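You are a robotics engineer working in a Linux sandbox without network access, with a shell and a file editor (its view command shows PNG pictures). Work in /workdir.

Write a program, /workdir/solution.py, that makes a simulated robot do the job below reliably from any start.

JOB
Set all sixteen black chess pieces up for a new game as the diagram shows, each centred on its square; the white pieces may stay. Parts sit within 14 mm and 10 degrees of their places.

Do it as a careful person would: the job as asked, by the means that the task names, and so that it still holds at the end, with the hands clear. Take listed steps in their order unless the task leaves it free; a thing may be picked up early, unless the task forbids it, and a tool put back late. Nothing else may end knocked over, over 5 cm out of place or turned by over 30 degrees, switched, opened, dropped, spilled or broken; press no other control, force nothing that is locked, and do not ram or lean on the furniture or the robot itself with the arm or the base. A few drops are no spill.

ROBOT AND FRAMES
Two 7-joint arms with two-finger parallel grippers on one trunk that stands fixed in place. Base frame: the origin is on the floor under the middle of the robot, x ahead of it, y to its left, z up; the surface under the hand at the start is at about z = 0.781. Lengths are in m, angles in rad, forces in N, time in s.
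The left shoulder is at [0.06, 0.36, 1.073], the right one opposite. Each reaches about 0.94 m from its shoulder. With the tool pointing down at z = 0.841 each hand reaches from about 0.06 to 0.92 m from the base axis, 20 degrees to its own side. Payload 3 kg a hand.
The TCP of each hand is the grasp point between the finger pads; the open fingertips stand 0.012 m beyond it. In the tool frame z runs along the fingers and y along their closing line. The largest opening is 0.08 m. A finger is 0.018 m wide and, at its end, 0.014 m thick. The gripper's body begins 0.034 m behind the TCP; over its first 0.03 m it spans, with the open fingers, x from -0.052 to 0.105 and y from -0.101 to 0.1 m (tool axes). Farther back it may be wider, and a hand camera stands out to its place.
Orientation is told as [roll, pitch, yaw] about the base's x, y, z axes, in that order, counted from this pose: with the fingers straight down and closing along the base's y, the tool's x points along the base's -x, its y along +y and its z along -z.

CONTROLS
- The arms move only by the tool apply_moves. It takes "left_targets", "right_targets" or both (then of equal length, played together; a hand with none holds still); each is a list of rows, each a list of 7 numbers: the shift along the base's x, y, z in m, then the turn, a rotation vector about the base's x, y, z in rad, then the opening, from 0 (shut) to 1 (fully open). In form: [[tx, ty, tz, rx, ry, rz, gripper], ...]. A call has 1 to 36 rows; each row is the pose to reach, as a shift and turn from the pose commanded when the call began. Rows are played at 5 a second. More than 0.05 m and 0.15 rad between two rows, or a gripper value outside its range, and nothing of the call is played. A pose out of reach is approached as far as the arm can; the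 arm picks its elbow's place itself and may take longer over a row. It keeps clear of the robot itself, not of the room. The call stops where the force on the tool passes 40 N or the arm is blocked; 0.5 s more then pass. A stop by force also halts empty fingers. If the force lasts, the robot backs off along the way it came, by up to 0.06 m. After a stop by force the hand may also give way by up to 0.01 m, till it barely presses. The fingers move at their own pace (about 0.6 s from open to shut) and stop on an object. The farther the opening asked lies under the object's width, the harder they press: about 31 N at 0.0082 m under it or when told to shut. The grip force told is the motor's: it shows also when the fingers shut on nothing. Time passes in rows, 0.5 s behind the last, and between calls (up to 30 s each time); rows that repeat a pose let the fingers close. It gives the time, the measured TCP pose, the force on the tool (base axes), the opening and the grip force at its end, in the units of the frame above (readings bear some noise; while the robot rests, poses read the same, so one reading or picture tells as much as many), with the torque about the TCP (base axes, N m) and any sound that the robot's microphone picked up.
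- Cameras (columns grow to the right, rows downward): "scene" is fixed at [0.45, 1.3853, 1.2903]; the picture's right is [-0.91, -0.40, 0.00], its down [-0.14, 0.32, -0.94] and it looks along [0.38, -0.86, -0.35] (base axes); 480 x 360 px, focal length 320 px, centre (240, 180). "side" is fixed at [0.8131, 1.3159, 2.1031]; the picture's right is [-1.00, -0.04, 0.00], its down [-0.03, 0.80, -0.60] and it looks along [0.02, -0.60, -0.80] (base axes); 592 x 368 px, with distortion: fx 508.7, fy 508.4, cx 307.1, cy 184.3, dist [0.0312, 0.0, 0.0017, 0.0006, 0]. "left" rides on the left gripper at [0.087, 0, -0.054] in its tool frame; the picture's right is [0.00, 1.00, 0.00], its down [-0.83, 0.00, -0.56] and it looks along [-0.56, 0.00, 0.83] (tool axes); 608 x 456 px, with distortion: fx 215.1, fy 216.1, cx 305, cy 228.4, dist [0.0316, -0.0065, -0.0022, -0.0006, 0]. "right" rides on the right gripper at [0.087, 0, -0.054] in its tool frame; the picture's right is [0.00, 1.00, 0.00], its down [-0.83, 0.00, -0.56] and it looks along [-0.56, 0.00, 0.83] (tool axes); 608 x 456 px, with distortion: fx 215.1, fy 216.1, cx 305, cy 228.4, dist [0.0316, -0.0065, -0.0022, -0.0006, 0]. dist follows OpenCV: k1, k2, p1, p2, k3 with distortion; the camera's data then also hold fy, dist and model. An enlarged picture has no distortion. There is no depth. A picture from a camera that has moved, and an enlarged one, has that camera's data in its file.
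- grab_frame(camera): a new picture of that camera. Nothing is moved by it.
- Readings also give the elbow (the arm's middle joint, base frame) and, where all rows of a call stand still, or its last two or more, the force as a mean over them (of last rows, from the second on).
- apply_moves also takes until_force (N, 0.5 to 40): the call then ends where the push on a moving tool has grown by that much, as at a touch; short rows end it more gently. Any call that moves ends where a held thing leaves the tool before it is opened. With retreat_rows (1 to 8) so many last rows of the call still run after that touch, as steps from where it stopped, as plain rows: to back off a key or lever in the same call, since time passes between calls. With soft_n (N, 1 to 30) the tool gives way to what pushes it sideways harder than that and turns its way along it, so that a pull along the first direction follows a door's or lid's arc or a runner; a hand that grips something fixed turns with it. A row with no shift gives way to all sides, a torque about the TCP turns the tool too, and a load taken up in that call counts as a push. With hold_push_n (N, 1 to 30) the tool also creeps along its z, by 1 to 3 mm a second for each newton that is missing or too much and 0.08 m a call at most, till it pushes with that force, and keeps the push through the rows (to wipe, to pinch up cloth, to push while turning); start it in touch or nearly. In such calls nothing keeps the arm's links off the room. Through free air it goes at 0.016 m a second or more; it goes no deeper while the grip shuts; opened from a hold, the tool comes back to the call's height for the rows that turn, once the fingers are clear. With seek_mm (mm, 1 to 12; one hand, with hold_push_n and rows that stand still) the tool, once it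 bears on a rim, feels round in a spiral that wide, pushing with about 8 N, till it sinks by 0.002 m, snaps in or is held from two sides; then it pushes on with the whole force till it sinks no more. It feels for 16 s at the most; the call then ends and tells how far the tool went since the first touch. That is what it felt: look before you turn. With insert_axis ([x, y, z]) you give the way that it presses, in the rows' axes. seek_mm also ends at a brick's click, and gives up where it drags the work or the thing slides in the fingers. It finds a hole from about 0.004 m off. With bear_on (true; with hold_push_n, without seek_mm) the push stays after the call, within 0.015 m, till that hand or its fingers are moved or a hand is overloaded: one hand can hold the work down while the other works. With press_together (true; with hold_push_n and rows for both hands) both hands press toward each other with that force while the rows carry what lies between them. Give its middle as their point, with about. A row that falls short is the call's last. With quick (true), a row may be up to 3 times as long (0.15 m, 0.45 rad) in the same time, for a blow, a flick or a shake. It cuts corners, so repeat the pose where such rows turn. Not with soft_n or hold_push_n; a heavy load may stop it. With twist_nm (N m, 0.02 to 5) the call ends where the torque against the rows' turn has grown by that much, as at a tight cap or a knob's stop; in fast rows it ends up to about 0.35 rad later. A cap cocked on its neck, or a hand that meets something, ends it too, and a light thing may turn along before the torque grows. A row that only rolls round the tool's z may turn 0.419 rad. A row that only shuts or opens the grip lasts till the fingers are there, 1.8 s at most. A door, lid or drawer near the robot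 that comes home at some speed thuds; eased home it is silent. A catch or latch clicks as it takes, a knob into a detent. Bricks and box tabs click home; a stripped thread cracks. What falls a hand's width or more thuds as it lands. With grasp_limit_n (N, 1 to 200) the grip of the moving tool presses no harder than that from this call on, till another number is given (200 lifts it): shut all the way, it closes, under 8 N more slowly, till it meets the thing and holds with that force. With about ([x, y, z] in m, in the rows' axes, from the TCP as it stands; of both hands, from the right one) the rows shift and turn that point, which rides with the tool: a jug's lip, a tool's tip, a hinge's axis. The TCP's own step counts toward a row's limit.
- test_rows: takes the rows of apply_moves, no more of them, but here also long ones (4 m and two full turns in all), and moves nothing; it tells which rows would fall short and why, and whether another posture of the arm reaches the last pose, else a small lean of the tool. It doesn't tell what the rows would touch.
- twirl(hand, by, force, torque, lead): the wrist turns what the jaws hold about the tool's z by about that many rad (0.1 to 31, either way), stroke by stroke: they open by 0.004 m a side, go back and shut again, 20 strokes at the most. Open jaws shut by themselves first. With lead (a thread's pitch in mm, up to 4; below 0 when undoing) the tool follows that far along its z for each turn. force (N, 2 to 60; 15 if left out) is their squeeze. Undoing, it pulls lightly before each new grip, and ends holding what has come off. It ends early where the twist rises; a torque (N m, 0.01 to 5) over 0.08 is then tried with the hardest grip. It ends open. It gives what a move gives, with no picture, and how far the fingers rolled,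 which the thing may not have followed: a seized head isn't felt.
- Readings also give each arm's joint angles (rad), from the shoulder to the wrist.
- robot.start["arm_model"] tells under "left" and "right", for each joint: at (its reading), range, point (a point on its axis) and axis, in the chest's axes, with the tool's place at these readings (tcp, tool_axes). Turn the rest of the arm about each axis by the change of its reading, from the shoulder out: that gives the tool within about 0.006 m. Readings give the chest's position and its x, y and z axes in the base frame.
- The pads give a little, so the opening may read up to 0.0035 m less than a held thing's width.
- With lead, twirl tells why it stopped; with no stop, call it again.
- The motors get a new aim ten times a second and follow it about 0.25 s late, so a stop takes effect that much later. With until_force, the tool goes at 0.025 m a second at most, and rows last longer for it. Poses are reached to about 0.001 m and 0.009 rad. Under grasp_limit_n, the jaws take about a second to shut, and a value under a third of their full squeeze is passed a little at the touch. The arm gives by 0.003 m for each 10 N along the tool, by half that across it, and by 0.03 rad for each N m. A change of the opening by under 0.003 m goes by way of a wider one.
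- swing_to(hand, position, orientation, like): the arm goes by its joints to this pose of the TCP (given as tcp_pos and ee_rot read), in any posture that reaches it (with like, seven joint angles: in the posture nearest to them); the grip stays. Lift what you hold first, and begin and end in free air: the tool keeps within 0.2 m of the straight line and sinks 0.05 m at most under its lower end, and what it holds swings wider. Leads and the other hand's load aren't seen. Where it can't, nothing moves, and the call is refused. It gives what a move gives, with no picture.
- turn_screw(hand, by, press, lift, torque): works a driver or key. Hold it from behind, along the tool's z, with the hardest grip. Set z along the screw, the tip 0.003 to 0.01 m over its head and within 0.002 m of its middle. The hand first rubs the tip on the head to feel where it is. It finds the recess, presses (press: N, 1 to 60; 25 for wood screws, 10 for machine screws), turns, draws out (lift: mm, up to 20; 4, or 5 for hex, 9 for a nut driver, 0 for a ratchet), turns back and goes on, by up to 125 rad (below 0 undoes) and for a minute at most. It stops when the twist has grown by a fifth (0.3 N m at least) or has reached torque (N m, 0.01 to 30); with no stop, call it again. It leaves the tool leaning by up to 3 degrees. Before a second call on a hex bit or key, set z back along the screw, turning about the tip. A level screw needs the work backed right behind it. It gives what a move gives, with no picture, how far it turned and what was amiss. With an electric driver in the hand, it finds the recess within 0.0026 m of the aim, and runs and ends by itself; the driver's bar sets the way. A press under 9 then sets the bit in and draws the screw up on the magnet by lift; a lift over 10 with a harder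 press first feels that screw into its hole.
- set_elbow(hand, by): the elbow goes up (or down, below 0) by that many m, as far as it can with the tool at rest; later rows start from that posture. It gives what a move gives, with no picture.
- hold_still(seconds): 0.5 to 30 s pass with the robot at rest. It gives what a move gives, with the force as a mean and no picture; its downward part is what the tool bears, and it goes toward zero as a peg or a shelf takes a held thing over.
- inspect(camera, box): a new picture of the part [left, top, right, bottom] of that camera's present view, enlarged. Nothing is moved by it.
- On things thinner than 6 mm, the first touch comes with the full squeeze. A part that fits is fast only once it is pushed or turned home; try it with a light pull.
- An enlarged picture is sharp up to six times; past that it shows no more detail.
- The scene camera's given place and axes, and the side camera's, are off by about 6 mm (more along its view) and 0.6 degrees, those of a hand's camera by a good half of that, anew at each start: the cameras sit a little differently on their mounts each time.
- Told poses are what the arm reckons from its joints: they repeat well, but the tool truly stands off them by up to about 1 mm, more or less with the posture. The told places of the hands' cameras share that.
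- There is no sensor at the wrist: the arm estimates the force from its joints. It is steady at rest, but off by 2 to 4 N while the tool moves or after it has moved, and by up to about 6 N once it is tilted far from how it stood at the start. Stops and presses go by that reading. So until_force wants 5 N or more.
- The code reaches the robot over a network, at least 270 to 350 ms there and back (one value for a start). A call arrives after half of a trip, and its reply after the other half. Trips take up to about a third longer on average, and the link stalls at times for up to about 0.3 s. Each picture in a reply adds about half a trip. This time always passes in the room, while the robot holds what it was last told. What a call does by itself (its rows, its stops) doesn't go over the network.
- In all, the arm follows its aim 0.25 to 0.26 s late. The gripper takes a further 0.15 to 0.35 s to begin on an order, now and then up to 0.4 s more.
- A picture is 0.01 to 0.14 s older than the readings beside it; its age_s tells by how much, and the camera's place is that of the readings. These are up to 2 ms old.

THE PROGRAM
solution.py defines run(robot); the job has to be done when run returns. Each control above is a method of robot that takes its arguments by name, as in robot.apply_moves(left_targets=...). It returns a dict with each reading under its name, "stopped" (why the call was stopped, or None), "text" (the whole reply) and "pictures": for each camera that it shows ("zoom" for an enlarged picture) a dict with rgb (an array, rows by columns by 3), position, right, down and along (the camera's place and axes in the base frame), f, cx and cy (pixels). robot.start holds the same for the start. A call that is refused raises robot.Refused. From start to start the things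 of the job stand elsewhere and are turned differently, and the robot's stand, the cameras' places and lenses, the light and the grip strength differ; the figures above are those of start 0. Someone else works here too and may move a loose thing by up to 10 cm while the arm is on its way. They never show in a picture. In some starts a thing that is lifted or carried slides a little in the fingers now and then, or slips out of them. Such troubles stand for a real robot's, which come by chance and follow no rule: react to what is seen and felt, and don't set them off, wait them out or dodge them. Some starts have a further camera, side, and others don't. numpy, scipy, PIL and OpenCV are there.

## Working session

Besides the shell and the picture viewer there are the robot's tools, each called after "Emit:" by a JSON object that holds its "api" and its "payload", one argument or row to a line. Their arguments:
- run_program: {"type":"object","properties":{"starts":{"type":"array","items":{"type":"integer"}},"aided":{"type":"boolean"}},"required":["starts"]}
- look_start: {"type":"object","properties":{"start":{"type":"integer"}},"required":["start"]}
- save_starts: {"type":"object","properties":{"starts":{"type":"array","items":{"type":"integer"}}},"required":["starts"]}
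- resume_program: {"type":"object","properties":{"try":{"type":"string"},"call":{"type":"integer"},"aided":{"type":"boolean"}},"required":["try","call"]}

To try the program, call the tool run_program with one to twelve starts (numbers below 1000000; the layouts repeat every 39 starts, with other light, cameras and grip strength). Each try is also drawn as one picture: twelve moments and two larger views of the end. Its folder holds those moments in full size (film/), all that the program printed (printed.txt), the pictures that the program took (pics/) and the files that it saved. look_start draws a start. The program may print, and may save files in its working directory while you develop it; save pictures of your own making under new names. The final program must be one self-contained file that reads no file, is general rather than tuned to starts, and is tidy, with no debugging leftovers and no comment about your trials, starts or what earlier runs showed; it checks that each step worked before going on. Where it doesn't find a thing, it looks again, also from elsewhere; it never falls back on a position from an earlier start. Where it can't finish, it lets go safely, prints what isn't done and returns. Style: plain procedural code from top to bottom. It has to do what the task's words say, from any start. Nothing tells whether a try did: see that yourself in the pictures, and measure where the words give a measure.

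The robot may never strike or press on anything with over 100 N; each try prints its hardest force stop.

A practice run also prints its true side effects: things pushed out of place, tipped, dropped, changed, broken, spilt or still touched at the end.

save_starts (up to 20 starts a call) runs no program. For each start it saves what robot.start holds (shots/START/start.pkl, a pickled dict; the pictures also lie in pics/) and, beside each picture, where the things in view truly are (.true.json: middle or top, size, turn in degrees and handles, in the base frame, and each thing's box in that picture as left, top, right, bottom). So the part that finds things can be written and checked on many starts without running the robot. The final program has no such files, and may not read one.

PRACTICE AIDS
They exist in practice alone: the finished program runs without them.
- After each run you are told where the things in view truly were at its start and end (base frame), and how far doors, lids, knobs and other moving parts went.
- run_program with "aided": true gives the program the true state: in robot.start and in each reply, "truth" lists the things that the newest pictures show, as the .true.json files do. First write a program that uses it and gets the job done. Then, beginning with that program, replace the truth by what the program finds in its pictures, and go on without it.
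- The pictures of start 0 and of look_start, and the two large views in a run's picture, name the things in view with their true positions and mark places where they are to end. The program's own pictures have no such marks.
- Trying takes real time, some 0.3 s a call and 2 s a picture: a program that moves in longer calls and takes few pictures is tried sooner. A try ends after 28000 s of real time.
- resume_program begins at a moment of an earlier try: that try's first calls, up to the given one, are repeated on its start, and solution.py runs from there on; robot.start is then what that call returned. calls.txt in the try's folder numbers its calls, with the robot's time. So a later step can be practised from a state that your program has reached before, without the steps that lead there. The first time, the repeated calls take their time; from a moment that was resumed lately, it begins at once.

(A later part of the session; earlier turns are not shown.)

```bash
cd /workdir && sed -n 1,380p solution.py
```

```text
import functools
import itertools
from collections import Counter

import cv2
import numpy as np
from scipy.optimize import least_squares, linear_sum_assignment
from scipy.spatial import cKDTree
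from scipy.spatial.transform import Rotation

PITCH = 0.054
HOLE_STEP = 0.01965
BOARD_HALF = 4 * PITCH
BOARD_STEP = 0.010
PLATE_HALF = 0.2945
MARGIN_MIDDLE = (BOARD_HALF + PLATE_HALF) / 2
PLATE_Z = 0.781
SCREW_PLACE = 0.282
TABLE_DROP = 0.041
# Areas in the board's frame, as the lowest and highest x, then y.
FREE_TABLE = (-0.52, 0.13, -0.39, 0.33)
SEARCH_AREAS = {"black": (-PLATE_HALF, PLATE_HALF) * 2, "white": (-PLATE_HALF, 0.165, -PLATE_HALF, PLATE_HALF),
                "fallen": FREE_TABLE}

HANDS = ("right", "left")
SIDE = {"right": -1.0, "left": 1.0}
TOOL_DOWN = np.diag([-1.0, 1.0, -1.0])
MAX_GAP = 0.08
SHOULDER = np.array([0.06, 0.36, 1.073])
UPPER_ARM, FOREARM, FOREARM_BEND = 0.3266, 0.3928, 0.212
WRIST_OFFSET, FLANGE_LENGTH = 0.088, 0.207
UP = np.array([0.0, 0.0, 1.0])

CELL, MAP_CORNER, MAP_SIZE = 0.002, (0.15, -0.6), (520, 600)
MARGINS = (0.004, 0.007, 0.010)
CARRY_LIFT = 0.018
WHITE_STEP = 0.04
MAX_MISS, MAX_TILT, MAX_TURN = 0.007, np.radians(10), np.radians(7)
YAWS = np.radians(np.arange(-255, 256, 15))
WINDINGS = 2 * np.pi * np.arange(-1, 2)
LEANS = (0, 10, -10, 20, -20, 28, -28, 35, -35, 42, -42, -50)
LYING_LEANS = (0, 12, -12, 25, -25, 35, 42, 48)
TRANSIT_HEIGHT = 0.15
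WIDE_BOX = [90, 0, 518, 321]
# Poses of the left hand (x, y, z, yaw, lean), the survey's from the board's middle; the right hand mirrors them.
PARKED = (0.60, 0.63, 0.99, 0.0, 0.0)
SURVEY = ((-0.31, 0.10, 0.19, -0.2, 0.3), (-0.21, 0.0, 0.21, 0.6, 0.1),
          (-0.18, 0.11, 0.26, 0.0, 0.17), (-0.08, 0.24, 0.23, -1.15, 0.1))
SEARCH = ((-0.05, 0.05, 0.24, -0.5, 0.0), (-0.13, 0.33, 0.17, 0.0, 0.0),
          (-0.41, 0.19, 0.16, -0.3, 0.0), (-0.33, 0.08, 0.17, 0.0, -0.2))
SURVEY_SHIFTS = ((0.0, 0.0, 0.0), (-0.02, 0.04, 0.02), (0.01, -0.04, -0.01))
LOOKOUTS = ((0.52, 0.22, 1.12, 0.0, 0.3), (0.62, 0.30, 1.10, -0.4, 0.2))
MAX_IDLE_ROUNDS = 8


def turn(axis, angle):
    return Rotation.from_rotvec(np.asarray(axis, float) * angle).as_matrix()


def wrapped(angle):
    return (angle + np.pi) % (2 * np.pi) - np.pi


def tool_axes(yaw, lean):
    """Tool axes for a heading; a positive lean swings the fingers out along that heading."""
    yaw, lean = np.broadcast_arrays(yaw, lean)
    cy, sy, cl, sl = np.cos(yaw), np.sin(yaw), np.cos(lean), np.sin(lean)
    return np.stack([-cl * cy, -sy, sl * cy, -cl * sy, cy, sl * sy, -sl, 0 * sl, -cl], -1).reshape(*yaw.shape, 3, 3)


def hand_boxes(gap):
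    """The hand as boxes in the tool frame, each given by its low and its high corner."""
    g = 500 * gap
    boxes = [[-20, -102, -64, 20, 102, -34], [-32, -106, -125, 32, 104, -64],
             [-53, -18, -85, -26, 18, -46], [73, -14, -84, 111, 14, -49],
             [28, -6, -100, 75, 6, -70], [-46, -46, -260, 46, 46, -105],
             [-9, g, -6, 9, g + 15, 12], [-10, g + 5, -15, 10, g + 21, -6], [-11, g + 9, -34, 11, g + 27, -15],
             [-9, -g - 15, -6, 9, -g, 12], [-10, -g - 21, -15, 10, -g - 5, -6], [-11, -g - 27, -34, 11, -g - 9, -15]]
    return np.array(boxes, float).reshape(-1, 2, 3) / 1000


def box_corners(box):
    return np.array(list(itertools.product(*box.T)))


def tool_pose(job, hand):
    reading = job["reading"]
    axes = Rotation.from_euler("xyz", reading[hand + "_ee_rot"]).as_matrix() @ TOOL_DOWN
    return np.array(reading[hand + "_tcp_pos"], float), axes


def finger_gap(job, hand):
    return job["reading"][hand + "_finger_gap"]


def camera_of(view, mount):
    """Place and axes (rows: right, down, along) of a view's camera, corrected for its mount."""
    return view["position"] + mount[:3] @ view["axes"], turn(mount[3:], -1.0) @ view["axes"]


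def project(view, points, camera=None):
    """Pixels and depths of points given in the base frame."""
    place, axes = camera or view["camera"]
    local = (points - place) @ axes.T
    depth = np.maximum(local[..., 2], 1e-3)
    x, y = local[..., 0] / depth, local[..., 1] / depth
    if view["dist"] is not None:
        k1, k2, p1, p2, k3 = view["dist"]
        r2 = np.minimum(x * x + y * y, 4.0)
        scale = 1 + r2 * (k1 + r2 * (k2 + r2 * k3))
        x, y = (x * scale + 2 * p1 * x * y + p2 * (r2 + 2 * x * x),
                y * scale + 2 * p2 * x * y + p1 * (r2 + 2 * y * y))
    return np.stack([view["fx"] * x + view["cx"], view["fy"] * y + view["cy"]], -1), depth


def make_view(job, hand, picture):
    """A hand camera's picture with its geometry and the mask of what the hand leaves free."""
    view = {"hand": hand, "rgb": np.asarray(picture["rgb"]), "position": np.array(picture["position"], float),
            "axes": np.array([picture["right"], picture["down"], picture["along"]], float),
            "fx": picture["f"], "fy": picture.get("fy", picture["f"]),
            "cx": picture["cx"], "cy": picture["cy"], "dist": picture.get("dist")}
    view["camera"] = camera_of(view, job["mount"][hand])
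    view["tool"] = place, axes = tool_pose(job, hand)
    hidden = np.zeros(view["rgb"].shape[:2], np.uint8)
    boxes = hand_boxes(finger_gap(job, hand))
    for box in boxes[[0, 6, 7, 8, 9, 10, 11]]:
        grown = box + np.array([[-0.004], [0.004]])
        pixels, _ = project(view, place + box_corners(grown) @ axes.T)
        cv2.fillConvexPoly(hidden, cv2.convexHull(np.clip(pixels, -9000, 9000).astype(np.int32)), 1)
    view["free"] = hidden == 0
    return view


def sample(image, pixels, outside=0.0):
    pixels = pixels.astype(np.float32)
    return cv2.remap(image, pixels[..., 0], pixels[..., 1], cv2.INTER_LINEAR,
                     borderMode=cv2.BORDER_CONSTANT, borderValue=outside)


def log_brightness(view):
    return np.log(view["rgb"].astype(np.float32).mean(2) + 5)


def to_base(board, local):
    """Base-frame points from points in the board's frame (origin: middle of its top)."""
    return np.asarray(local, float) @ turn(UP, board[3]).T + board[:3]


def to_board(board, points):
    return (np.asarray(points, float) - board[:3]) @ turn(UP, board[3])


def find_plate(views):
    """Coarse pose of the pale square plate under the board, and the contrast along its edges."""
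    cell, reach = 0.003, 130
    xs, ys = np.arange(0.2, 1.45, cell), np.arange(-0.75, 0.75, cell)
    ground = np.stack([*np.meshgrid(xs, ys, indexing="ij"), np.full((len(xs), len(ys)), PLATE_Z)], -1)
    images = [np.where(view["free"], log_brightness(view), np.nan).astype(np.float32) for view in views]
    slopes = []
    for normal in 0.004 * np.eye(3)[:2]:
        steps = np.array([sample(image, project(view, ground + normal)[0], np.nan)
                          - sample(image, project(view, ground - normal)[0], np.nan)
                          for view, image in zip(views, images)])
        seen = np.maximum(np.isfinite(steps).sum(0), 1)
        slopes.append((np.nansum(np.clip(steps, -0.5, 0.5), 0) / seen).astype(np.float32))
    best = (0.0, None)
    for yaw in np.radians(np.arange(-15, 15.1, 1.0)):
        axes, score = turn(UP, yaw).T, 0.0
        for k in (0, 1):
            kernel = np.zeros((2 * reach + 1, 2 * reach + 1), np.float32)
            for sign in (1, -1):
                edge = PLATE_HALF * (sign * axes[k] + np.linspace(-1, 1, 200)[:, None] * axes[1 - k])
                np.add.at(kernel, tuple(np.round(edge[:, :2] / cell).astype(int).T + reach), -sign / 800)
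            score = score + cv2.filter2D(slopes[k], -1, kernel, borderType=cv2.BORDER_CONSTANT)
        i, j = np.unravel_index(np.argmax(score), score.shape)
        if score[i, j] > best[0]:
            best = (float(score[i, j]), np.array([xs[i], ys[j], PLATE_Z + BOARD_STEP, yaw]))
    return best


def hole_points():
    rank, file, offset = np.meshgrid(np.arange(8), np.arange(8), (-HOLE_STEP, 0, HOLE_STEP))
    return np.c_[((rank - 3.5) * PITCH + offset).ravel(), ((file - 3.5) * PITCH).ravel(), np.zeros(rank.size)]


def dot_response(view):
    level = log_brightness(view)
    response = cv2.GaussianBlur(level, (0, 0), 3.5) - cv2.GaussianBlur(level, (0, 0), 1.2)
    around = cv2.morphologyEx(cv2.GaussianBlur(level, (0, 0), 1.2), cv2.MORPH_CLOSE, np.ones((9, 9)))
    alone = cv2.dilate(around, np.ones((5, 5))) - cv2.erode(around, np.ones((5, 5))) < 0.25
    return np.where(view["free"] & alone, response, 0).astype(np.float32)


def find_dots(response):
    """Sub-pixel places of the small dark dots in a picture."""
    peaks = (response == cv2.dilate(response, np.ones((5, 5)))) & (response > 0.035)
    peaks[:2] = peaks[-2:] = peaks[:, :2] = peaks[:, -2:] = False
    v, u = np.nonzero(peaks)
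    middle = response[v, u]
    shifts = [0.5 * (a - b) / (a + b - 2 * middle - 1e-9)
              for a, b in ((response[v, u - 1], response[v, u + 1]), (response[v - 1, u], response[v + 1, u]))]
    return np.c_[u + shifts[0], v + shifts[1]]


def match_holes(view, board):
    """Pairs of a hole of the board and its dot in the picture, found by sliding the hole pattern."""
    holes = hole_points()
    response = dot_response(view)
    dots = find_dots(response)
    if len(dots) < 12:
        return holes[:0], dots[:0]
    steps = np.arange(-0.013, 0.0131, 0.001)
    trials = np.array(list(itertools.product(steps, steps, [0.0])))
    soft = cv2.dilate(np.minimum(response, 0.1), np.ones((3, 3)))
    best = (-np.inf, None)
    for lift in (-0.008, -0.004, 0.0, 0.004, 0.008):
        points = to_base(board, holes)[None] + trials[:, None] + lift * UP
        scores = sample(soft, project(view, points)[0]).sum(1)
        if scores.max() > best[0]:
            best = (scores.max(), points[np.argmax(scores)])
    distance, index = cKDTree(dots).query(project(view, best[1])[0])
    near = distance < 2.5
    return holes[near], dots[index[near]]


def calibrate(job, views):
    """Fit the board's pose and both cameras' mount errors to the holes in the views; tells whether they fit well."""

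    def unpack(x):
        return np.array([x[0], x[1], PLATE_Z + BOARD_STEP, x[2]]), dict(zip(HANDS, x[3:].reshape(2, 6)))

    def misfit(x, pairs):
        board, mounts = unpack(x)
        parts = [(project(view, to_base(board, holes), camera_of(view, mounts[view["hand"]]))[0] - dots).ravel()
                 for view, (holes, dots) in zip(views, pairs)]
        return np.concatenate(parts + [x[3:] / np.tile([0.003] * 3 + [0.006] * 3, 2)])

    x = np.r_[job["board"][[0, 1, 3]], job["mount"]["right"], job["mount"]["left"]]
    for _ in range(2):
        pairs = [match_holes(view, job["board"]) for view in views]
        x = least_squares(misfit, x, args=(pairs,), loss="soft_l1", f_scale=0.7, x_scale="jac").x
        job["board"], job["mount"] = unpack(x)
        for view in views:
            view["camera"] = camera_of(view, job["mount"][view["hand"]])
    errors = np.abs(misfit(x, pairs)[:-12])
    return len(errors) >= 300 and np.median(errors) < 0.8


# Each turned shape is a stack of convex parts, listed as (height, radius) in mm.
PROFILES = {
    "pawn": [[(0, 12.5), (6, 12.5), (9, 10.5), (11.5, 6.8)], [(11.5, 6.8), (16, 4.3)], [(16, 4.3), (26, 2.6)],
             [(25.5, 4), (27, 7.4), (29.5, 3)], [(30, 3), (32.5, 5.7), (37, 7.2), (41.5, 5.5), (44, 1.5)]],
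    "rook": [[(0, 14), (6, 14), (10, 12), (15, 9.5)], [(15, 8.4), (40, 6.5)], [(39, 6.5), (42, 8.7), (53, 10)]],
    "knight": [[(0, 14.5), (5, 14.5), (12, 11.5)]],
    "bishop": [[(0, 14), (6, 14), (10, 12), (15, 9.5), (18, 7)], [(18, 7), (25, 4.8), (34, 4)],
               [(33.5, 5), (35, 9.8), (37.5, 5.3)], [(37, 4.6), (44, 6.5), (49, 7.2), (54, 5.8), (60, 2.4)],
               [(60, 2.4), (63, 3.4), (66, 1.5)]],
    "queen": [[(0, 16), (7, 16), (11, 13.5), (15, 10.7), (19, 8)], [(19, 8), (27, 5.3)], [(27, 5.3), (45, 4)],
              [(44, 5), (46, 10.6), (49, 6.3)], [(49, 6), (60, 5.6)], [(58, 5.4), (68, 8.8), (72, 2.5)],
              [(72, 2.3), (74, 2.6), (76, 1.5)]],
    "king": [[(0, 16.5), (8, 16.5), (12, 14), (17, 11.3), (21, 8.5)], [(21, 8.5), (30, 5.6)], [(30, 5.6), (50, 4.4)],
             [(49, 5), (51, 11.2), (54, 6.6)], [(54, 6.2), (63, 5.6)], [(62, 5.5), (72, 8.8), (75.5, 3.5)],
             [(75, 2), (81, 3.5), (86, 2)]],
}
# The knight's body faces +x; its convex parts are listed as (x, height, half thickness) in mm.
KNIGHT_BODY = [
    [(-9.5, 11, 6.5), (-3.5, 17, 11), (12.5, 15, 11.5), (12.5, 19, 11), (-12, 15.5, 8.5), (-13.5, 25, 6),
     (-12, 33, 5.5), (1, 35, 6), (-4, 29, 7.5)],
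    [(-13.5, 30, 4.5), (6.5, 35, 7), (-12, 39, 5), (-7, 52, 5.2), (-4, 55, 6), (2.5, 58.5, 6), (4, 58, 5.5)],
    [(1, 38, 7.5), (5, 51.5, 6.3), (10, 46, 5.5), (16, 42, 3.5), (17.5, 37, 5), (14, 33, 5.5)],
]
KINDS = tuple(PROFILES)
# Where a piece is gripped, measured from its foot: when it stands and when it lies.
GRIP_HEIGHT = {"pawn": (0.035, 0.034), "rook": (0.049, 0.048), "knight": (0.050, 0.040),
               "bishop": (0.054, 0.050), "queen": (0.069, 0.066), "king": (0.073, 0.070)}
BACK_RANK = ("rook", "knight", "bishop", "queen", "king", "bishop", "knight", "rook")
FULL_SET = BACK_RANK + ("pawn",) * 8


def rings(profile, count):
    angles = np.arange(count) * 2 * np.pi / count
    return np.array([(r * np.cos(a), r * np.sin(a), h) for h, r in profile for a in angles]) / 1000


def build_shape(kind):
    """Corner points of the convex parts, and a cloud of surface points, in the piece's own frame."""
    parts = [rings(profile, 14) for profile in PROFILES[kind]]
    cloud = []
    for profile in PROFILES[kind]:
        heights, radii = np.array(profile).T
        levels = np.union1d(heights, np.arange(heights[0], heights[-1], 3.0))
        cloud.append(rings(zip(levels, np.interp(levels, heights, radii)), 24))
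    if kind == "knight":
        for body in KNIGHT_BODY:
            part = np.array([(x, s * t, h) for x, h, t in body for s in (1, -1)]) / 1000
            parts.append(part)
            cloud += [(share * part[:, None] + (1 - share) * part).reshape(-1, 3) for share in (0.1, 0.25, 0.4, 0.5)]
    points = np.vstack(parts)
    return {"points": points, "splits": np.cumsum([len(p) for p in parts])[:-1], "cloud": np.vstack(cloud),
            "height": points[:, 2].max(), "radius": PROFILES[kind][0][0][1] / 1000}


SHAPES = {kind: build_shape(kind) for kind in KINDS}


def surface_z(board, place):
    """Height of what lies under a point: the board, the plate or the table."""
    reach = np.abs(to_board(board, place)[..., :2]).max(-1)
    return board[2] - np.where(reach < BOARD_HALF, 0.0, np.where(reach < PLATE_HALF, BOARD_STEP, TABLE_DROP))


def on_label(x, y):
    """Whether board-frame places are on the strip of tape at the plate's front edge."""
    return (np.abs(x + 0.272) < 0.016) & (np.abs(y) < 0.06)


def piece_axes(heading, tilt, spin):
    """Axes of a piece that is spun about its own axis, then tipped toward a heading."""
    ch, sh, ct, st, cs, ss = (f(a) for a in (heading, tilt, spin) for f in (np.cos, np.sin))
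    return (np.array([[ch, -sh, 0], [sh, ch, 0], [0, 0, 1]]) @ np.array([[ct, 0, st], [0, 1, 0], [-st, 0, ct]])
            @ np.array([[cs, -ss, 0], [ss, cs, 0], [0, 0, 1]]))


def make_piece(kind, colour, foot, heading=0.0, tilt=0.0, spin=0.0):
    return {"kind": kind, "colour": colour, "foot": np.array(foot, float), "axes": piece_axes(heading, tilt, spin)}


def piece_points(piece, which="cloud"):
    return piece["foot"] + SHAPES[piece["kind"]][which] @ piece["axes"].T


def piece_middle(piece):
    return piece["foot"] + piece["axes"][:, 2] * SHAPES[piece["kind"]]["height"] / 2


def tilt_of(piece):
    return np.arccos(np.clip(piece["axes"][2, 2], -1, 1))


def is_lying(piece):
    return tilt_of(piece) > 0.7


def is_upright(piece):
    return tilt_of(piece) < 0.25


def silhouette(view, piece):
    """The window of the picture that a piece covers and its mask there; None if it is out of view."""
    pixels, depth = project(view, piece_points(piece, "points"))
    height, width = view["free"].shape
    left, top = np.maximum(pixels.min(0).astype(int) - 1, 0)
    right, bottom = np.minimum(pixels.max(0).astype(int) + 3, (width, height))
    if right <= left or bottom <= top or depth.min() < 0.02:
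        return None
    mask = np.zeros((bottom - top, right - left), np.uint8)
    corners = np.round((pixels - (left, top)) * 16).astype(np.int32)
    edges = (0, *SHAPES[piece["kind"]]["splits"], len(corners))
    for first, last in zip(edges, edges[1:]):
        cv2.fillConvexPoly(mask, cv2.convexHull(corners[first:last]), 1, cv2.LINE_8, 4)
    return (slice(top, bottom), slice(left, right)), mask


def cover(view, pieces):
    """Mask of the pixels that any of the pieces covers."""
    covered = np.zeros(view["free"].shape, np.uint8)
    for piece in pieces:
        shown = silhouette(view, piece)
        if shown:
            covered[shown[0]] |= shown[1]
    return covered


def ground_points(view, board, drop):
    """Board-frame x and y, and the depth, of what each pixel shows on a level plane below the board's top."""
    place, axes = view["camera"]
    height, width = view["free"].shape
    v, u = np.mgrid[:height, :width].astype(np.float32)
    rays = np.stack([(u - view["cx"]) / view["fx"], (v - view["cy"]) / view["fy"], np.ones_like(u)], -1)
    rays = rays @ (axes @ turn(UP, board[3]))
```

```bash
cd /workdir && sed -n 380,790p solution.py
```

```text
    rays = rays @ (axes @ turn(UP, board[3]))
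    eye = to_board(board, place)
    length = (eye[2] + drop) / np.maximum(-rays[..., 2], 1e-3)
    return eye[0] + length * rays[..., 0], eye[1] + length * rays[..., 1], length


def against_backdrop(levels, mask):
    """Log colours relative to a smooth backdrop, fitted to the lighter of the masked pixels."""
    height, width = mask.shape
    v, u = np.mgrid[-1:1:height * 1j, -1:1:width * 1j].astype(np.float32)
    terms = np.stack([u ** i * v ** j for i in range(4) for j in range(4 - i)], -1)
    rows, values = terms[::4, ::4][mask[::4, ::4]], levels[::4, ::4][mask[::4, ::4]]
    keep = values.mean(1) > np.percentile(values.mean(1), 70) - 0.5
    for limit in (0.25, 0.15, 0.08, 0.06):
        weights = np.linalg.lstsq(rows[keep], values[keep], rcond=1e-4)[0]
        keep = (values - rows @ weights).mean(1) > -limit
    return levels - terms @ weights


def table_evidence(view, board, off_plate):
    """How much each pixel of the table before the plate and to its right speaks for a fallen black piece."""
    x, y, _ = ground_points(view, board, TABLE_DROP)
    distance = np.maximum(-x, -y) - PLATE_HALF
    table = (view["free"] & off_plate & (distance > 0.006)
             & (x > FREE_TABLE[0]) & (x < FREE_TABLE[1]) & (y > FREE_TABLE[2]) & (y < FREE_TABLE[3]))
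    level = cv2.GaussianBlur(log_brightness(view), (0, 0), 1.5)
    bare = table
    for _ in range(3):
        share, total = (cv2.blur(image.astype(np.float32), (81, 81)) for image in (bare, bare * level))
        darkness = total / (share + 1e-4) - level
        bare = table & (darkness < 0.1)
    for step, side in itertools.product(range(2, 15), (x < y, x >= y)):
        strip = table & side & (distance // 0.003 == step)
        darkness[strip] -= np.median(darkness[strip]) if strip.any() else 0
    return np.where(table, np.clip((darkness - 0.15) / 0.1, -1, 1), 0).astype(np.float32)


def add_evidence(view, board):
    """Per clue, how much each pixel speaks for a piece (+1) or for bare ground (-1); 0 where it can't tell."""
    top = np.maximum(*np.abs(ground_points(view, board, 0.0)[:2]))
    x, y, depth = ground_points(view, board, BOARD_STEP)
    view["pixel areas"] = (1000 * depth / view["fx"]) ** 2
    low = np.maximum(np.abs(x), np.abs(y))
    plywood = view["free"] & (low < PLATE_HALF - 0.003)
    view["fallen"] = table_evidence(view, board, low > PLATE_HALF + 0.003)
    view["black"], view["white"] = np.zeros((2, *plywood.shape), np.float32)
    if plywood.sum() < 4000:
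        return
    colours = against_backdrop(np.log(cv2.GaussianBlur(view["rgb"].astype(np.float32), (0, 0), 0.8) + 2), plywood)
    light = colours.mean(2)
    yellow = cv2.GaussianBlur((colours[..., 0] + 3 * colours[..., 1]) / 4 - colours[..., 2], (0, 0), 1.0)
    felt = np.maximum(cv2.GaussianBlur(colours[..., 1] - colours[..., 0], (0, 0), 1.0) - 0.035, 0)
    black = cv2.dilate(np.clip((-light - 5 * yellow + 8 * felt - 1.35) / 0.4, -1, 1), np.ones((3, 3)))
    white = np.clip((yellow - 0.08 * light - 0.095) / 0.05, -1, 1)
    rim = (top > BOARD_HALF - 0.002) & (low < BOARD_HALF + 0.003)
    near_black = cv2.dilate((black > 0).astype(np.uint8), np.ones((5, 5))) > 0
    view["black"] = np.where(plywood & ~(rim & (black > 0)) & (white < 0.5), black, 0).astype(np.float32)
    view["white"] = np.where(plywood & ~rim & ~on_label(x, y) & ~near_black, white, 0).astype(np.float32)


def clue_for(piece):
    """The kind of evidence that shows a piece: its colour against the plywood, or its darkness against the table."""
    return "fallen" if piece_points(piece, "points")[:, 2].min() < PLATE_Z - 0.02 else piece["colour"]


def unexplained(views, pieces, clue):
    """The evidence of one kind that the given pieces don't account for."""
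    return [view[clue] * (1 - cover(view, pieces)) for view in views]


def pixel_area(view, place):
    """Square millimetres that one pixel spans at a place."""
    return (1000 * (place - view["camera"][0]) @ view["camera"][1][2] / view["fx"]) ** 2


def support(views, maps, piece, absolute=False):
    """The evidence under a piece's silhouettes, in square millimetres."""
    total = 0.0
    for view, evidence in zip(views, maps):
        shown = silhouette(view, piece)
        if shown:
            patch = evidence[shown[0]]
            weight = view.get("weight") or pixel_area(view, piece["foot"])
            total += weight * float(np.vdot(np.abs(patch) if absolute else patch, shown[1]))
    return total


def purity(views, maps, piece):
    return support(views, maps, piece) / (support(views, maps, piece, True) + 20)


def nudged(piece, way, amount):
    """The piece shifted along a base axis (0-2), turned about one (3-5) or spun about its own (6)."""
    if way < 3:
        return dict(piece, foot=piece["foot"] + amount * np.eye(3)[way])
    height = SHAPES[piece["kind"]]["height"]
    pivot = piece["foot"] + 0.35 * height * piece["axes"][:, 2]
    if way == 6:
        spin = turn(piece["axes"][:, 2], amount / 0.012)
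    else:
        spin = turn(np.eye(3)[way - 3], amount / (0.45 * height))
    return dict(piece, foot=pivot + spin @ (piece["foot"] - pivot), axes=spin @ piece["axes"])


def refine(views, maps, piece, ways, steps=(0.003, 0.0015, 0.0007, 0.0003)):
    """Climb to the pose with the most support; gives the piece and its support."""
    views = [dict(view, weight=pixel_area(view, piece["foot"])) for view in views]
    ways = [way for way in ways if way != 6 or piece["kind"] == "knight"]
    best = support(views, maps, piece)
    for step in steps:
        for _ in range(6):
            before = best
            for way in ways:
                for sign in (1, -1):
                    trial = nudged(piece, way, sign * step)
                    gain = support(views, maps, trial)
                    if gain > best:
                        piece, best = trial, gain
                        break
            if best == before:
                break
    return piece, best


def best_fit(fits):
    return max(fits, key=lambda fit: fit[1])


def standing_fits(views, maps, board, seed, colour):
    """For each kind, the upright pose near a place that best explains the evidence, with its support."""
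    fits = {kind: [] for kind in KINDS}
    for level in np.unique(surface_z(board, seed + 0.01 * np.array([[1, 1, 0], [1, -1, 0], [-1, 1, 0], [-1, -1, 0]]))):
        foot = (*seed[:2], level)
        for kind in KINDS:
            spins = np.arange(8) * np.pi / 4 if kind == "knight" else [0.0]
            trials = [make_piece(kind, colour, foot, spin=spin) for spin in spins]
            trials.sort(key=lambda trial: -support(views, maps, trial))
            fits[kind] += [refine(views, maps, trial, (0, 1, 6), (0.003, 0.0015)) for trial in trials[:3]]
            foot = fits["pawn"][-1][0]["foot"]
    return {kind: best_fit(fits[kind]) for kind in KINDS}


def refine_leaning(views, maps, board, piece, steps):
    """The best pose for a piece that is free to lean, with the rim of its base kept on the ground."""
    for step in steps:
        piece = refine(views, maps, piece, (0, 1, 3, 4, 6), (step,))[0]
        points = piece_points(piece, "points")
        piece = dict(piece, foot=piece["foot"] + (surface_z(board, points) - points[:, 2]).max() * UP)
    return piece, support(views, maps, piece)


def settled(board, piece):
    """A lying piece, tipped and lowered to where it comes to rest on what is under it."""
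    hinge = np.cross(UP, piece["axes"][:, 2])
    weight = piece["foot"] + 0.3 * SHAPES[piece["kind"]]["height"] * piece["axes"][:, 2]
    tips = Rotation.from_rotvec(np.radians(np.arange(-15, 15.1))[:, None] * hinge).as_matrix()
    points = weight + (piece_points(piece) - weight) @ tips.transpose(0, 2, 1)
    lifts = (surface_z(board, points) - points[..., 2]).max(1)
    best = np.argmin(lifts)
    return dict(piece, foot=weight + tips[best] @ (piece["foot"] - weight) + lifts[best] * UP,
                axes=tips[best] @ piece["axes"])


def lying_piece(board, kind, colour, place, along, heading, spin):
    """A piece on its side, with the point `along` its axis above the given place."""
    piece = make_piece(kind, colour, (0, 0, 0), heading, np.radians(97), spin)
    piece["foot"] = place - along * piece["axes"][:, 2]
    piece["foot"][2] += surface_z(board, place) - piece_points(piece, "points")[:, 2].min()
    return piece


def refine_lying(views, maps, board, piece, steps):
    for step in steps:
        piece = settled(board, refine(views, maps, piece, (0, 1, 5, 6), (step,))[0])
    return piece, support(views, maps, piece)


def free_fits(views, maps, board, seed, colour):
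    """For each kind, the best pose near a place, be it upright or lying, with its support."""
    fits = standing_fits(views, maps, board, seed, colour)
    standing = max(gain for _, gain in fits.values())
    for kind in KINDS:
        spins = np.radians([0, 90, 180, 270]) if kind == "knight" else [0.0]
        spots = (0.006, 0.45 * SHAPES[kind]["height"], 0.8 * SHAPES[kind]["height"])
        trials = [lying_piece(board, kind, colour, seed, along, heading, spin)
                  for along in spots for heading in np.arange(12) * np.pi / 6 for spin in spins]
        gains = np.array([support(views, maps, trial) for trial in trials])
        for index in np.argsort(-gains)[:3]:
            if gains[index] > 0.45 * standing:
                fit = refine_lying(views, maps, board, trials[index], (0.005, 0.0025, 0.0012))
                fits[kind] = best_fit([fits[kind], fit])
    return fits


def seed_places(views, maps, board, clue):
    """Places where the views agree that something of a piece is just above the ground, best first."""
    xs, ys = np.arange(*SEARCH_AREAS[clue][:2], 0.002), np.arange(*SEARCH_AREAS[clue][2:], 0.002)
    grid = to_base(board, np.stack([*np.meshgrid(xs, ys, indexing="ij"), np.zeros((len(xs), len(ys)))], -1))
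    grid[..., 2] = surface_z(board, grid)
    votes = np.array([sample(evidence, project(view, grid + 0.007 * UP)[0]) for view, evidence in zip(views, maps)])
    score = cv2.GaussianBlur(votes.sum(0) / (np.abs(votes).sum(0) + 0.7), (0, 0), 2.5)
    peaks = (score == cv2.dilate(score, np.ones((9, 9)))) & (score > 0.15)
    return grid[peaks][np.argsort(-score[peaks])]


def axis_points(piece):
    return piece["foot"] + np.linspace(0.005, SHAPES[piece["kind"]]["height"], 8)[:, None] * piece["axes"][:, 2]


def overlaps(piece, other):
    return np.linalg.norm(axis_points(piece)[:, None] - axis_points(other), axis=2).min() < 0.015


def find_pieces(views, board, clue, known, fits_at=free_fits):
    """The pieces that one kind of evidence shows besides the known ones, each with its fits by kind."""
    colour = "white" if clue == "white" else "black"
    found, tried = [], []
    for _ in range(2):
        maps = unexplained(views, known + [piece for piece, _ in found], clue)
        for seed in seed_places(views, maps, board, clue):
            if any(np.linalg.norm(seed - other) < 0.005 for other in tried):
                continue
            tried.append(seed)
            probe = make_piece("pawn", colour, seed)
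            if support(views, maps, probe, True) < 400 or purity(views, maps, probe) < -0.35:
                continue
            fits = fits_at(views, maps, board, seed, colour)
            piece, gain = max(fits.values(), key=lambda fit: fit[1] * abs(purity(views, maps, fit[0])))
            if gain > 450 and purity(views, maps, piece) > 0.35 and not any(
                    overlaps(piece, other) for other in known + [other for other, _ in found]):
                found.append((piece, fits))
                maps = [evidence * (1 - cover(view, [piece])) for view, evidence in zip(views, maps)]
    return found


def stood_up(board, piece):
    foot = (*piece["foot"][:2], surface_z(board, piece["foot"]))
    return make_piece(piece["kind"], piece["colour"], foot, spin=np.arctan2(piece["axes"][1, 0], piece["axes"][0, 0]))


def end_for_end(piece):
    middle, half_turn = piece_middle(piece), turn(UP, np.pi)
    return dict(piece, foot=middle + half_turn @ (piece["foot"] - middle), axes=half_turn @ piece["axes"])


def polished(views, maps, board, piece):
    """The best pose near a piece's; one that stands is only taken to lean where that fits clearly better."""
    spins = np.radians([0, 90, 180, 270]) if piece["kind"] == "knight" else [0.0]
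    facings = [dict(piece, axes=piece["axes"] @ turn(UP, spin)) for spin in spins]
    if is_lying(piece):
        starts = [settled(board, start) for facing in facings for start in (facing, end_for_end(facing))]
        rough = best_fit(refine_lying(views, maps, board, start, (0.005, 0.0025)) for start in starts)[0]
        return refine_lying(views, maps, board, rough, (0.0025, 0.0015, 0.0007))
    upright = [refine(views, maps, stood_up(board, facing), (0, 1, 6)) for facing in facings]
    straight = best_fit(upright)
    leaning = best_fit(refine_leaning(views, maps, board, start, (0.002, 0.0012, 0.0007)) for start, _ in upright)
    return leaning if leaning[1] > 1.04 * straight[1] and 0.1 < tilt_of(leaning[0]) < 0.6 else straight


def name_pieces(views, board, clue, known, found, slots):
    """The found pieces and their fits, given the kinds that are to be had in the way that suits the views best."""
    pieces = [piece for piece, _ in found]
    fits = []
    for index, (_, rough) in enumerate(found):
        maps = unexplained(views, known + pieces[:index] + pieces[index + 1:], clue)
        top = max(rough[kind][1] for kind in slots)
        fits.append({kind: polished(views, maps, board, piece) if gain > 0.6 * top and kind in slots
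                     else (piece, support(views, maps, piece)) for kind, (piece, gain) in rough.items()})
    gains = np.array([[fit[kind][1] for kind in slots] for fit in fits]).reshape(len(fits), len(slots))
    return [(fits[i][slots[j]][0], fits[i]) for i, j in zip(*linear_sum_assignment(gains, maximize=True))]


def outline_scores(view, neighbours, poses, zoom=3, play=6):
    """How well the outline of each pose lies on the picture's edges, when it may shift by a few fine pixels."""
    known = cv2.erode((unexplained([view], neighbours, "black")[0] != 0).astype(np.uint8), np.ones((3, 3)))
    brightness = np.exp(log_brightness(view))
    edges = cv2.Laplacian(cv2.GaussianBlur(brightness / np.median(brightness), (0, 0), 1.0), cv2.CV_32F) * known
    edges = cv2.resize(edges, None, fx=zoom, fy=zoom)
    fine = dict(view, free=edges, fx=view["fx"] * zoom, fy=view["fy"] * zoom,
                cx=(view["cx"] + 0.5) * zoom - 0.5, cy=(view["cy"] + 0.5) * zoom - 0.5)
    edges = np.pad(edges, play)
    scores = np.zeros(len(poses))
    for index, shown in enumerate(silhouette(fine, pose) for pose in poses):
        if shown:
            patch = edges[tuple(slice(side.start, side.stop + 2 * play) for side in shown[0])]
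            scores[index] = cv2.matchTemplate(patch, shown[1].astype(np.float32), cv2.TM_CCORR).max()
    return scores


def with_facing(views, neighbours, knight):
    """A knight with its facing refined on the edges in the pictures."""
    spins = np.radians(np.linspace(-12, 12, 13))
    for _ in range(2):
        poses = [dict(knight, axes=knight["axes"] @ turn(UP, spin)) for spin in spins]
        curve = np.polyfit(spins, sum(outline_scores(view, neighbours, poses) for view in views), 2)
        fine = np.linspace(spins[0], spins[-1], 97)
        knight = dict(knight, axes=knight["axes"] @ turn(UP, fine[np.argmax(np.polyval(curve, fine))]))
    return knight


def completed(views, board, found, fits_at):
    """The found black pieces and those that they leave unexplained; naming them can uncover a hidden one."""
    for _ in range(3):
        more = find_pieces(views, board, "black", [piece for piece, _ in found], fits_at)
        if not more:
            break
        found = name_pieces(views, board, "black", [], found + more, FULL_SET)
    return found


def explained(views, found):
    pieces = [piece for piece, _ in found]
    return sum(np.vdot(view["black"] * view["pixel areas"], cover(view, pieces)) for view in views)


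def find_black_pieces(views, board):
    """The black pieces on the plate; where one seems to lie, upright ones close together are tried in its place."""
    found = completed(views, board, [], free_fits)
    for middle in [piece_middle(piece) for piece, _ in found if not is_upright(piece)]:
        rest = [(piece, fits) for piece, fits in found if np.linalg.norm(piece_middle(piece) - middle) > 0.04]
        found = max(found, completed(views, board, rest, standing_fits), key=lambda option: explained(views, option))
    pieces = [piece for piece, _ in found]
    for piece in pieces:
        if piece["kind"] == "knight" and not is_lying(piece):
            piece.update(with_facing(views, [other for other in pieces if other is not piece], piece))
    return pieces


def find_fallen_pieces(views, board, known):
    """The black pieces on the table, of the kinds that the known ones lack."""
    lacking = list((Counter(FULL_SET) - Counter(piece["kind"] for piece in known)).elements())
    found = find_pieces(views, board, "fallen", known) if lacking else []
    return [piece for piece, _ in name_pieces(views, board, "fallen", known, found, lacking)]


def stray_area(view, pieces):
    """Size in square millimetres of the largest black patch that none of the pieces accounts for."""
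    stray = (view["black"] > 0.9) & (cv2.dilate(cover(view, pieces), np.ones((15, 15))) == 0)
    stray = cv2.morphologyEx(stray.astype(np.uint8), cv2.MORPH_OPEN, np.ones((5, 5)))
    count, labels = cv2.connectedComponents(stray)
    return max(np.bincount(labels.ravel(), view["pixel areas"].ravel())[1:count], default=0.0)


def unit(vectors):
    return vectors / np.maximum(np.linalg.norm(vectors, axis=-1, keepdims=True), 1e-9)


def dot(a, b):
    return (a * b).sum(-1)


def across(vectors, directions):
    return unit(vectors - dot(vectors, directions)[..., None] * directions)


def bearing(hand, place):
    return np.arctan2(place[..., 1] - SIDE[hand] * SHOULDER[1], place[..., 0] - SHOULDER[0])


def hand_pose(job, hand):
    """The hand's present pose as (x, y, z, yaw, lean), with the yaw wound as the last joint is."""
    place, axes = tool_pose(job, hand)
    rough = bearing(hand, place) + SIDE[hand] * job["reading"][hand + "_joint angles"][6]
    yaw = np.arctan2(-axes[0, 1], axes[1, 1])
    return np.array([*place, rough + wrapped(yaw - rough), np.arctan2(-axes[2, 0], -axes[2, 2])])


def arm_posture(hand, poses):
    """For poses (x, y, z, yaw, lean) with the elbow up: the wrist's place, its reach and the last three joints."""
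    shoulder = SHOULDER * (1, SIDE[hand], 1)
    axes = tool_axes(poses[..., 3], poses[..., 4])
    fingers = axes[..., 2]
    flange = poses[..., :3] - FLANGE_LENGTH * fingers
    offset = across(flange - shoulder, fingers)
    for _ in range(6):
        wrist = flange - WRIST_OFFSET * offset
        stretch = np.linalg.norm(wrist - shoulder, axis=-1)
        cosine = (stretch ** 2 + FOREARM ** 2 - UPPER_ARM ** 2) / (2 * stretch * FOREARM)
        dip = (np.arccos(np.clip(cosine, -1, 1)) + FOREARM_BEND)[..., None]
        outward = unit(wrist - shoulder)
        forearm = np.cos(dip) * outward + np.sin(dip) * across(-UP, outward)
        offset = across(forearm, fingers)
    roll = np.arccos(np.clip(dot(unit(np.cross(UP, outward)), unit(np.cross(forearm, fingers))), -1, 1))
    bend = np.arccos(np.clip(dot(forearm, fingers), -1, 1))
    rough = SIDE[hand] * (poses[..., 3] - bearing(hand, poses))
    twist = np.arctan2(-SIDE[hand] * dot(offset, axes[..., 1]), -dot(offset, axes[..., 0]))
    return wrist, stretch, roll, bend, rough + wrapped(twist - rough)


def ramp(value, easy, limit):
    """0 up to the easy value, rising to 1 at the limit, and endless past it."""
    share = np.maximum((value - easy) / (limit - easy), 0)
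    return np.where(share > 1, np.inf, share ** 2)


def strain(hand, poses, terrain):
    """How awkward poses are for an arm; endless where it can't take them or its wrist would come too low."""
    wrist, stretch, roll, bend, twist = arm_posture(hand, poses)
    room = wrist[..., 2] - look_up(terrain["wide"], wrist[..., 0], wrist[..., 1]) - 0.05 * np.sin(roll)
    return (2 * ramp(stretch, 0.67, 0.712) + ramp(roll, 0.7, 1.7) + 2 * ramp(bend, 0.8, 0.35)
            + ramp(twist, 1.0, 1.85) + ramp(twist, -2.5, -3.4) + ramp(room, 0.11, 0.075))


def look_up(image, x, y):
    """Values of a height map at base-frame places."""
    u, v = (np.reshape((a - low) / CELL, (-1, np.shape(a)[-1] if np.ndim(a) else 1)).astype(np.float32)
            for a, low in ((y, MAP_CORNER[1]), (x, MAP_CORNER[0])))
    return cv2.remap(image, u, v, cv2.INTER_NEAREST, borderMode=cv2.BORDER_REPLICATE).reshape(np.shape(x))


def disc(radius):
```

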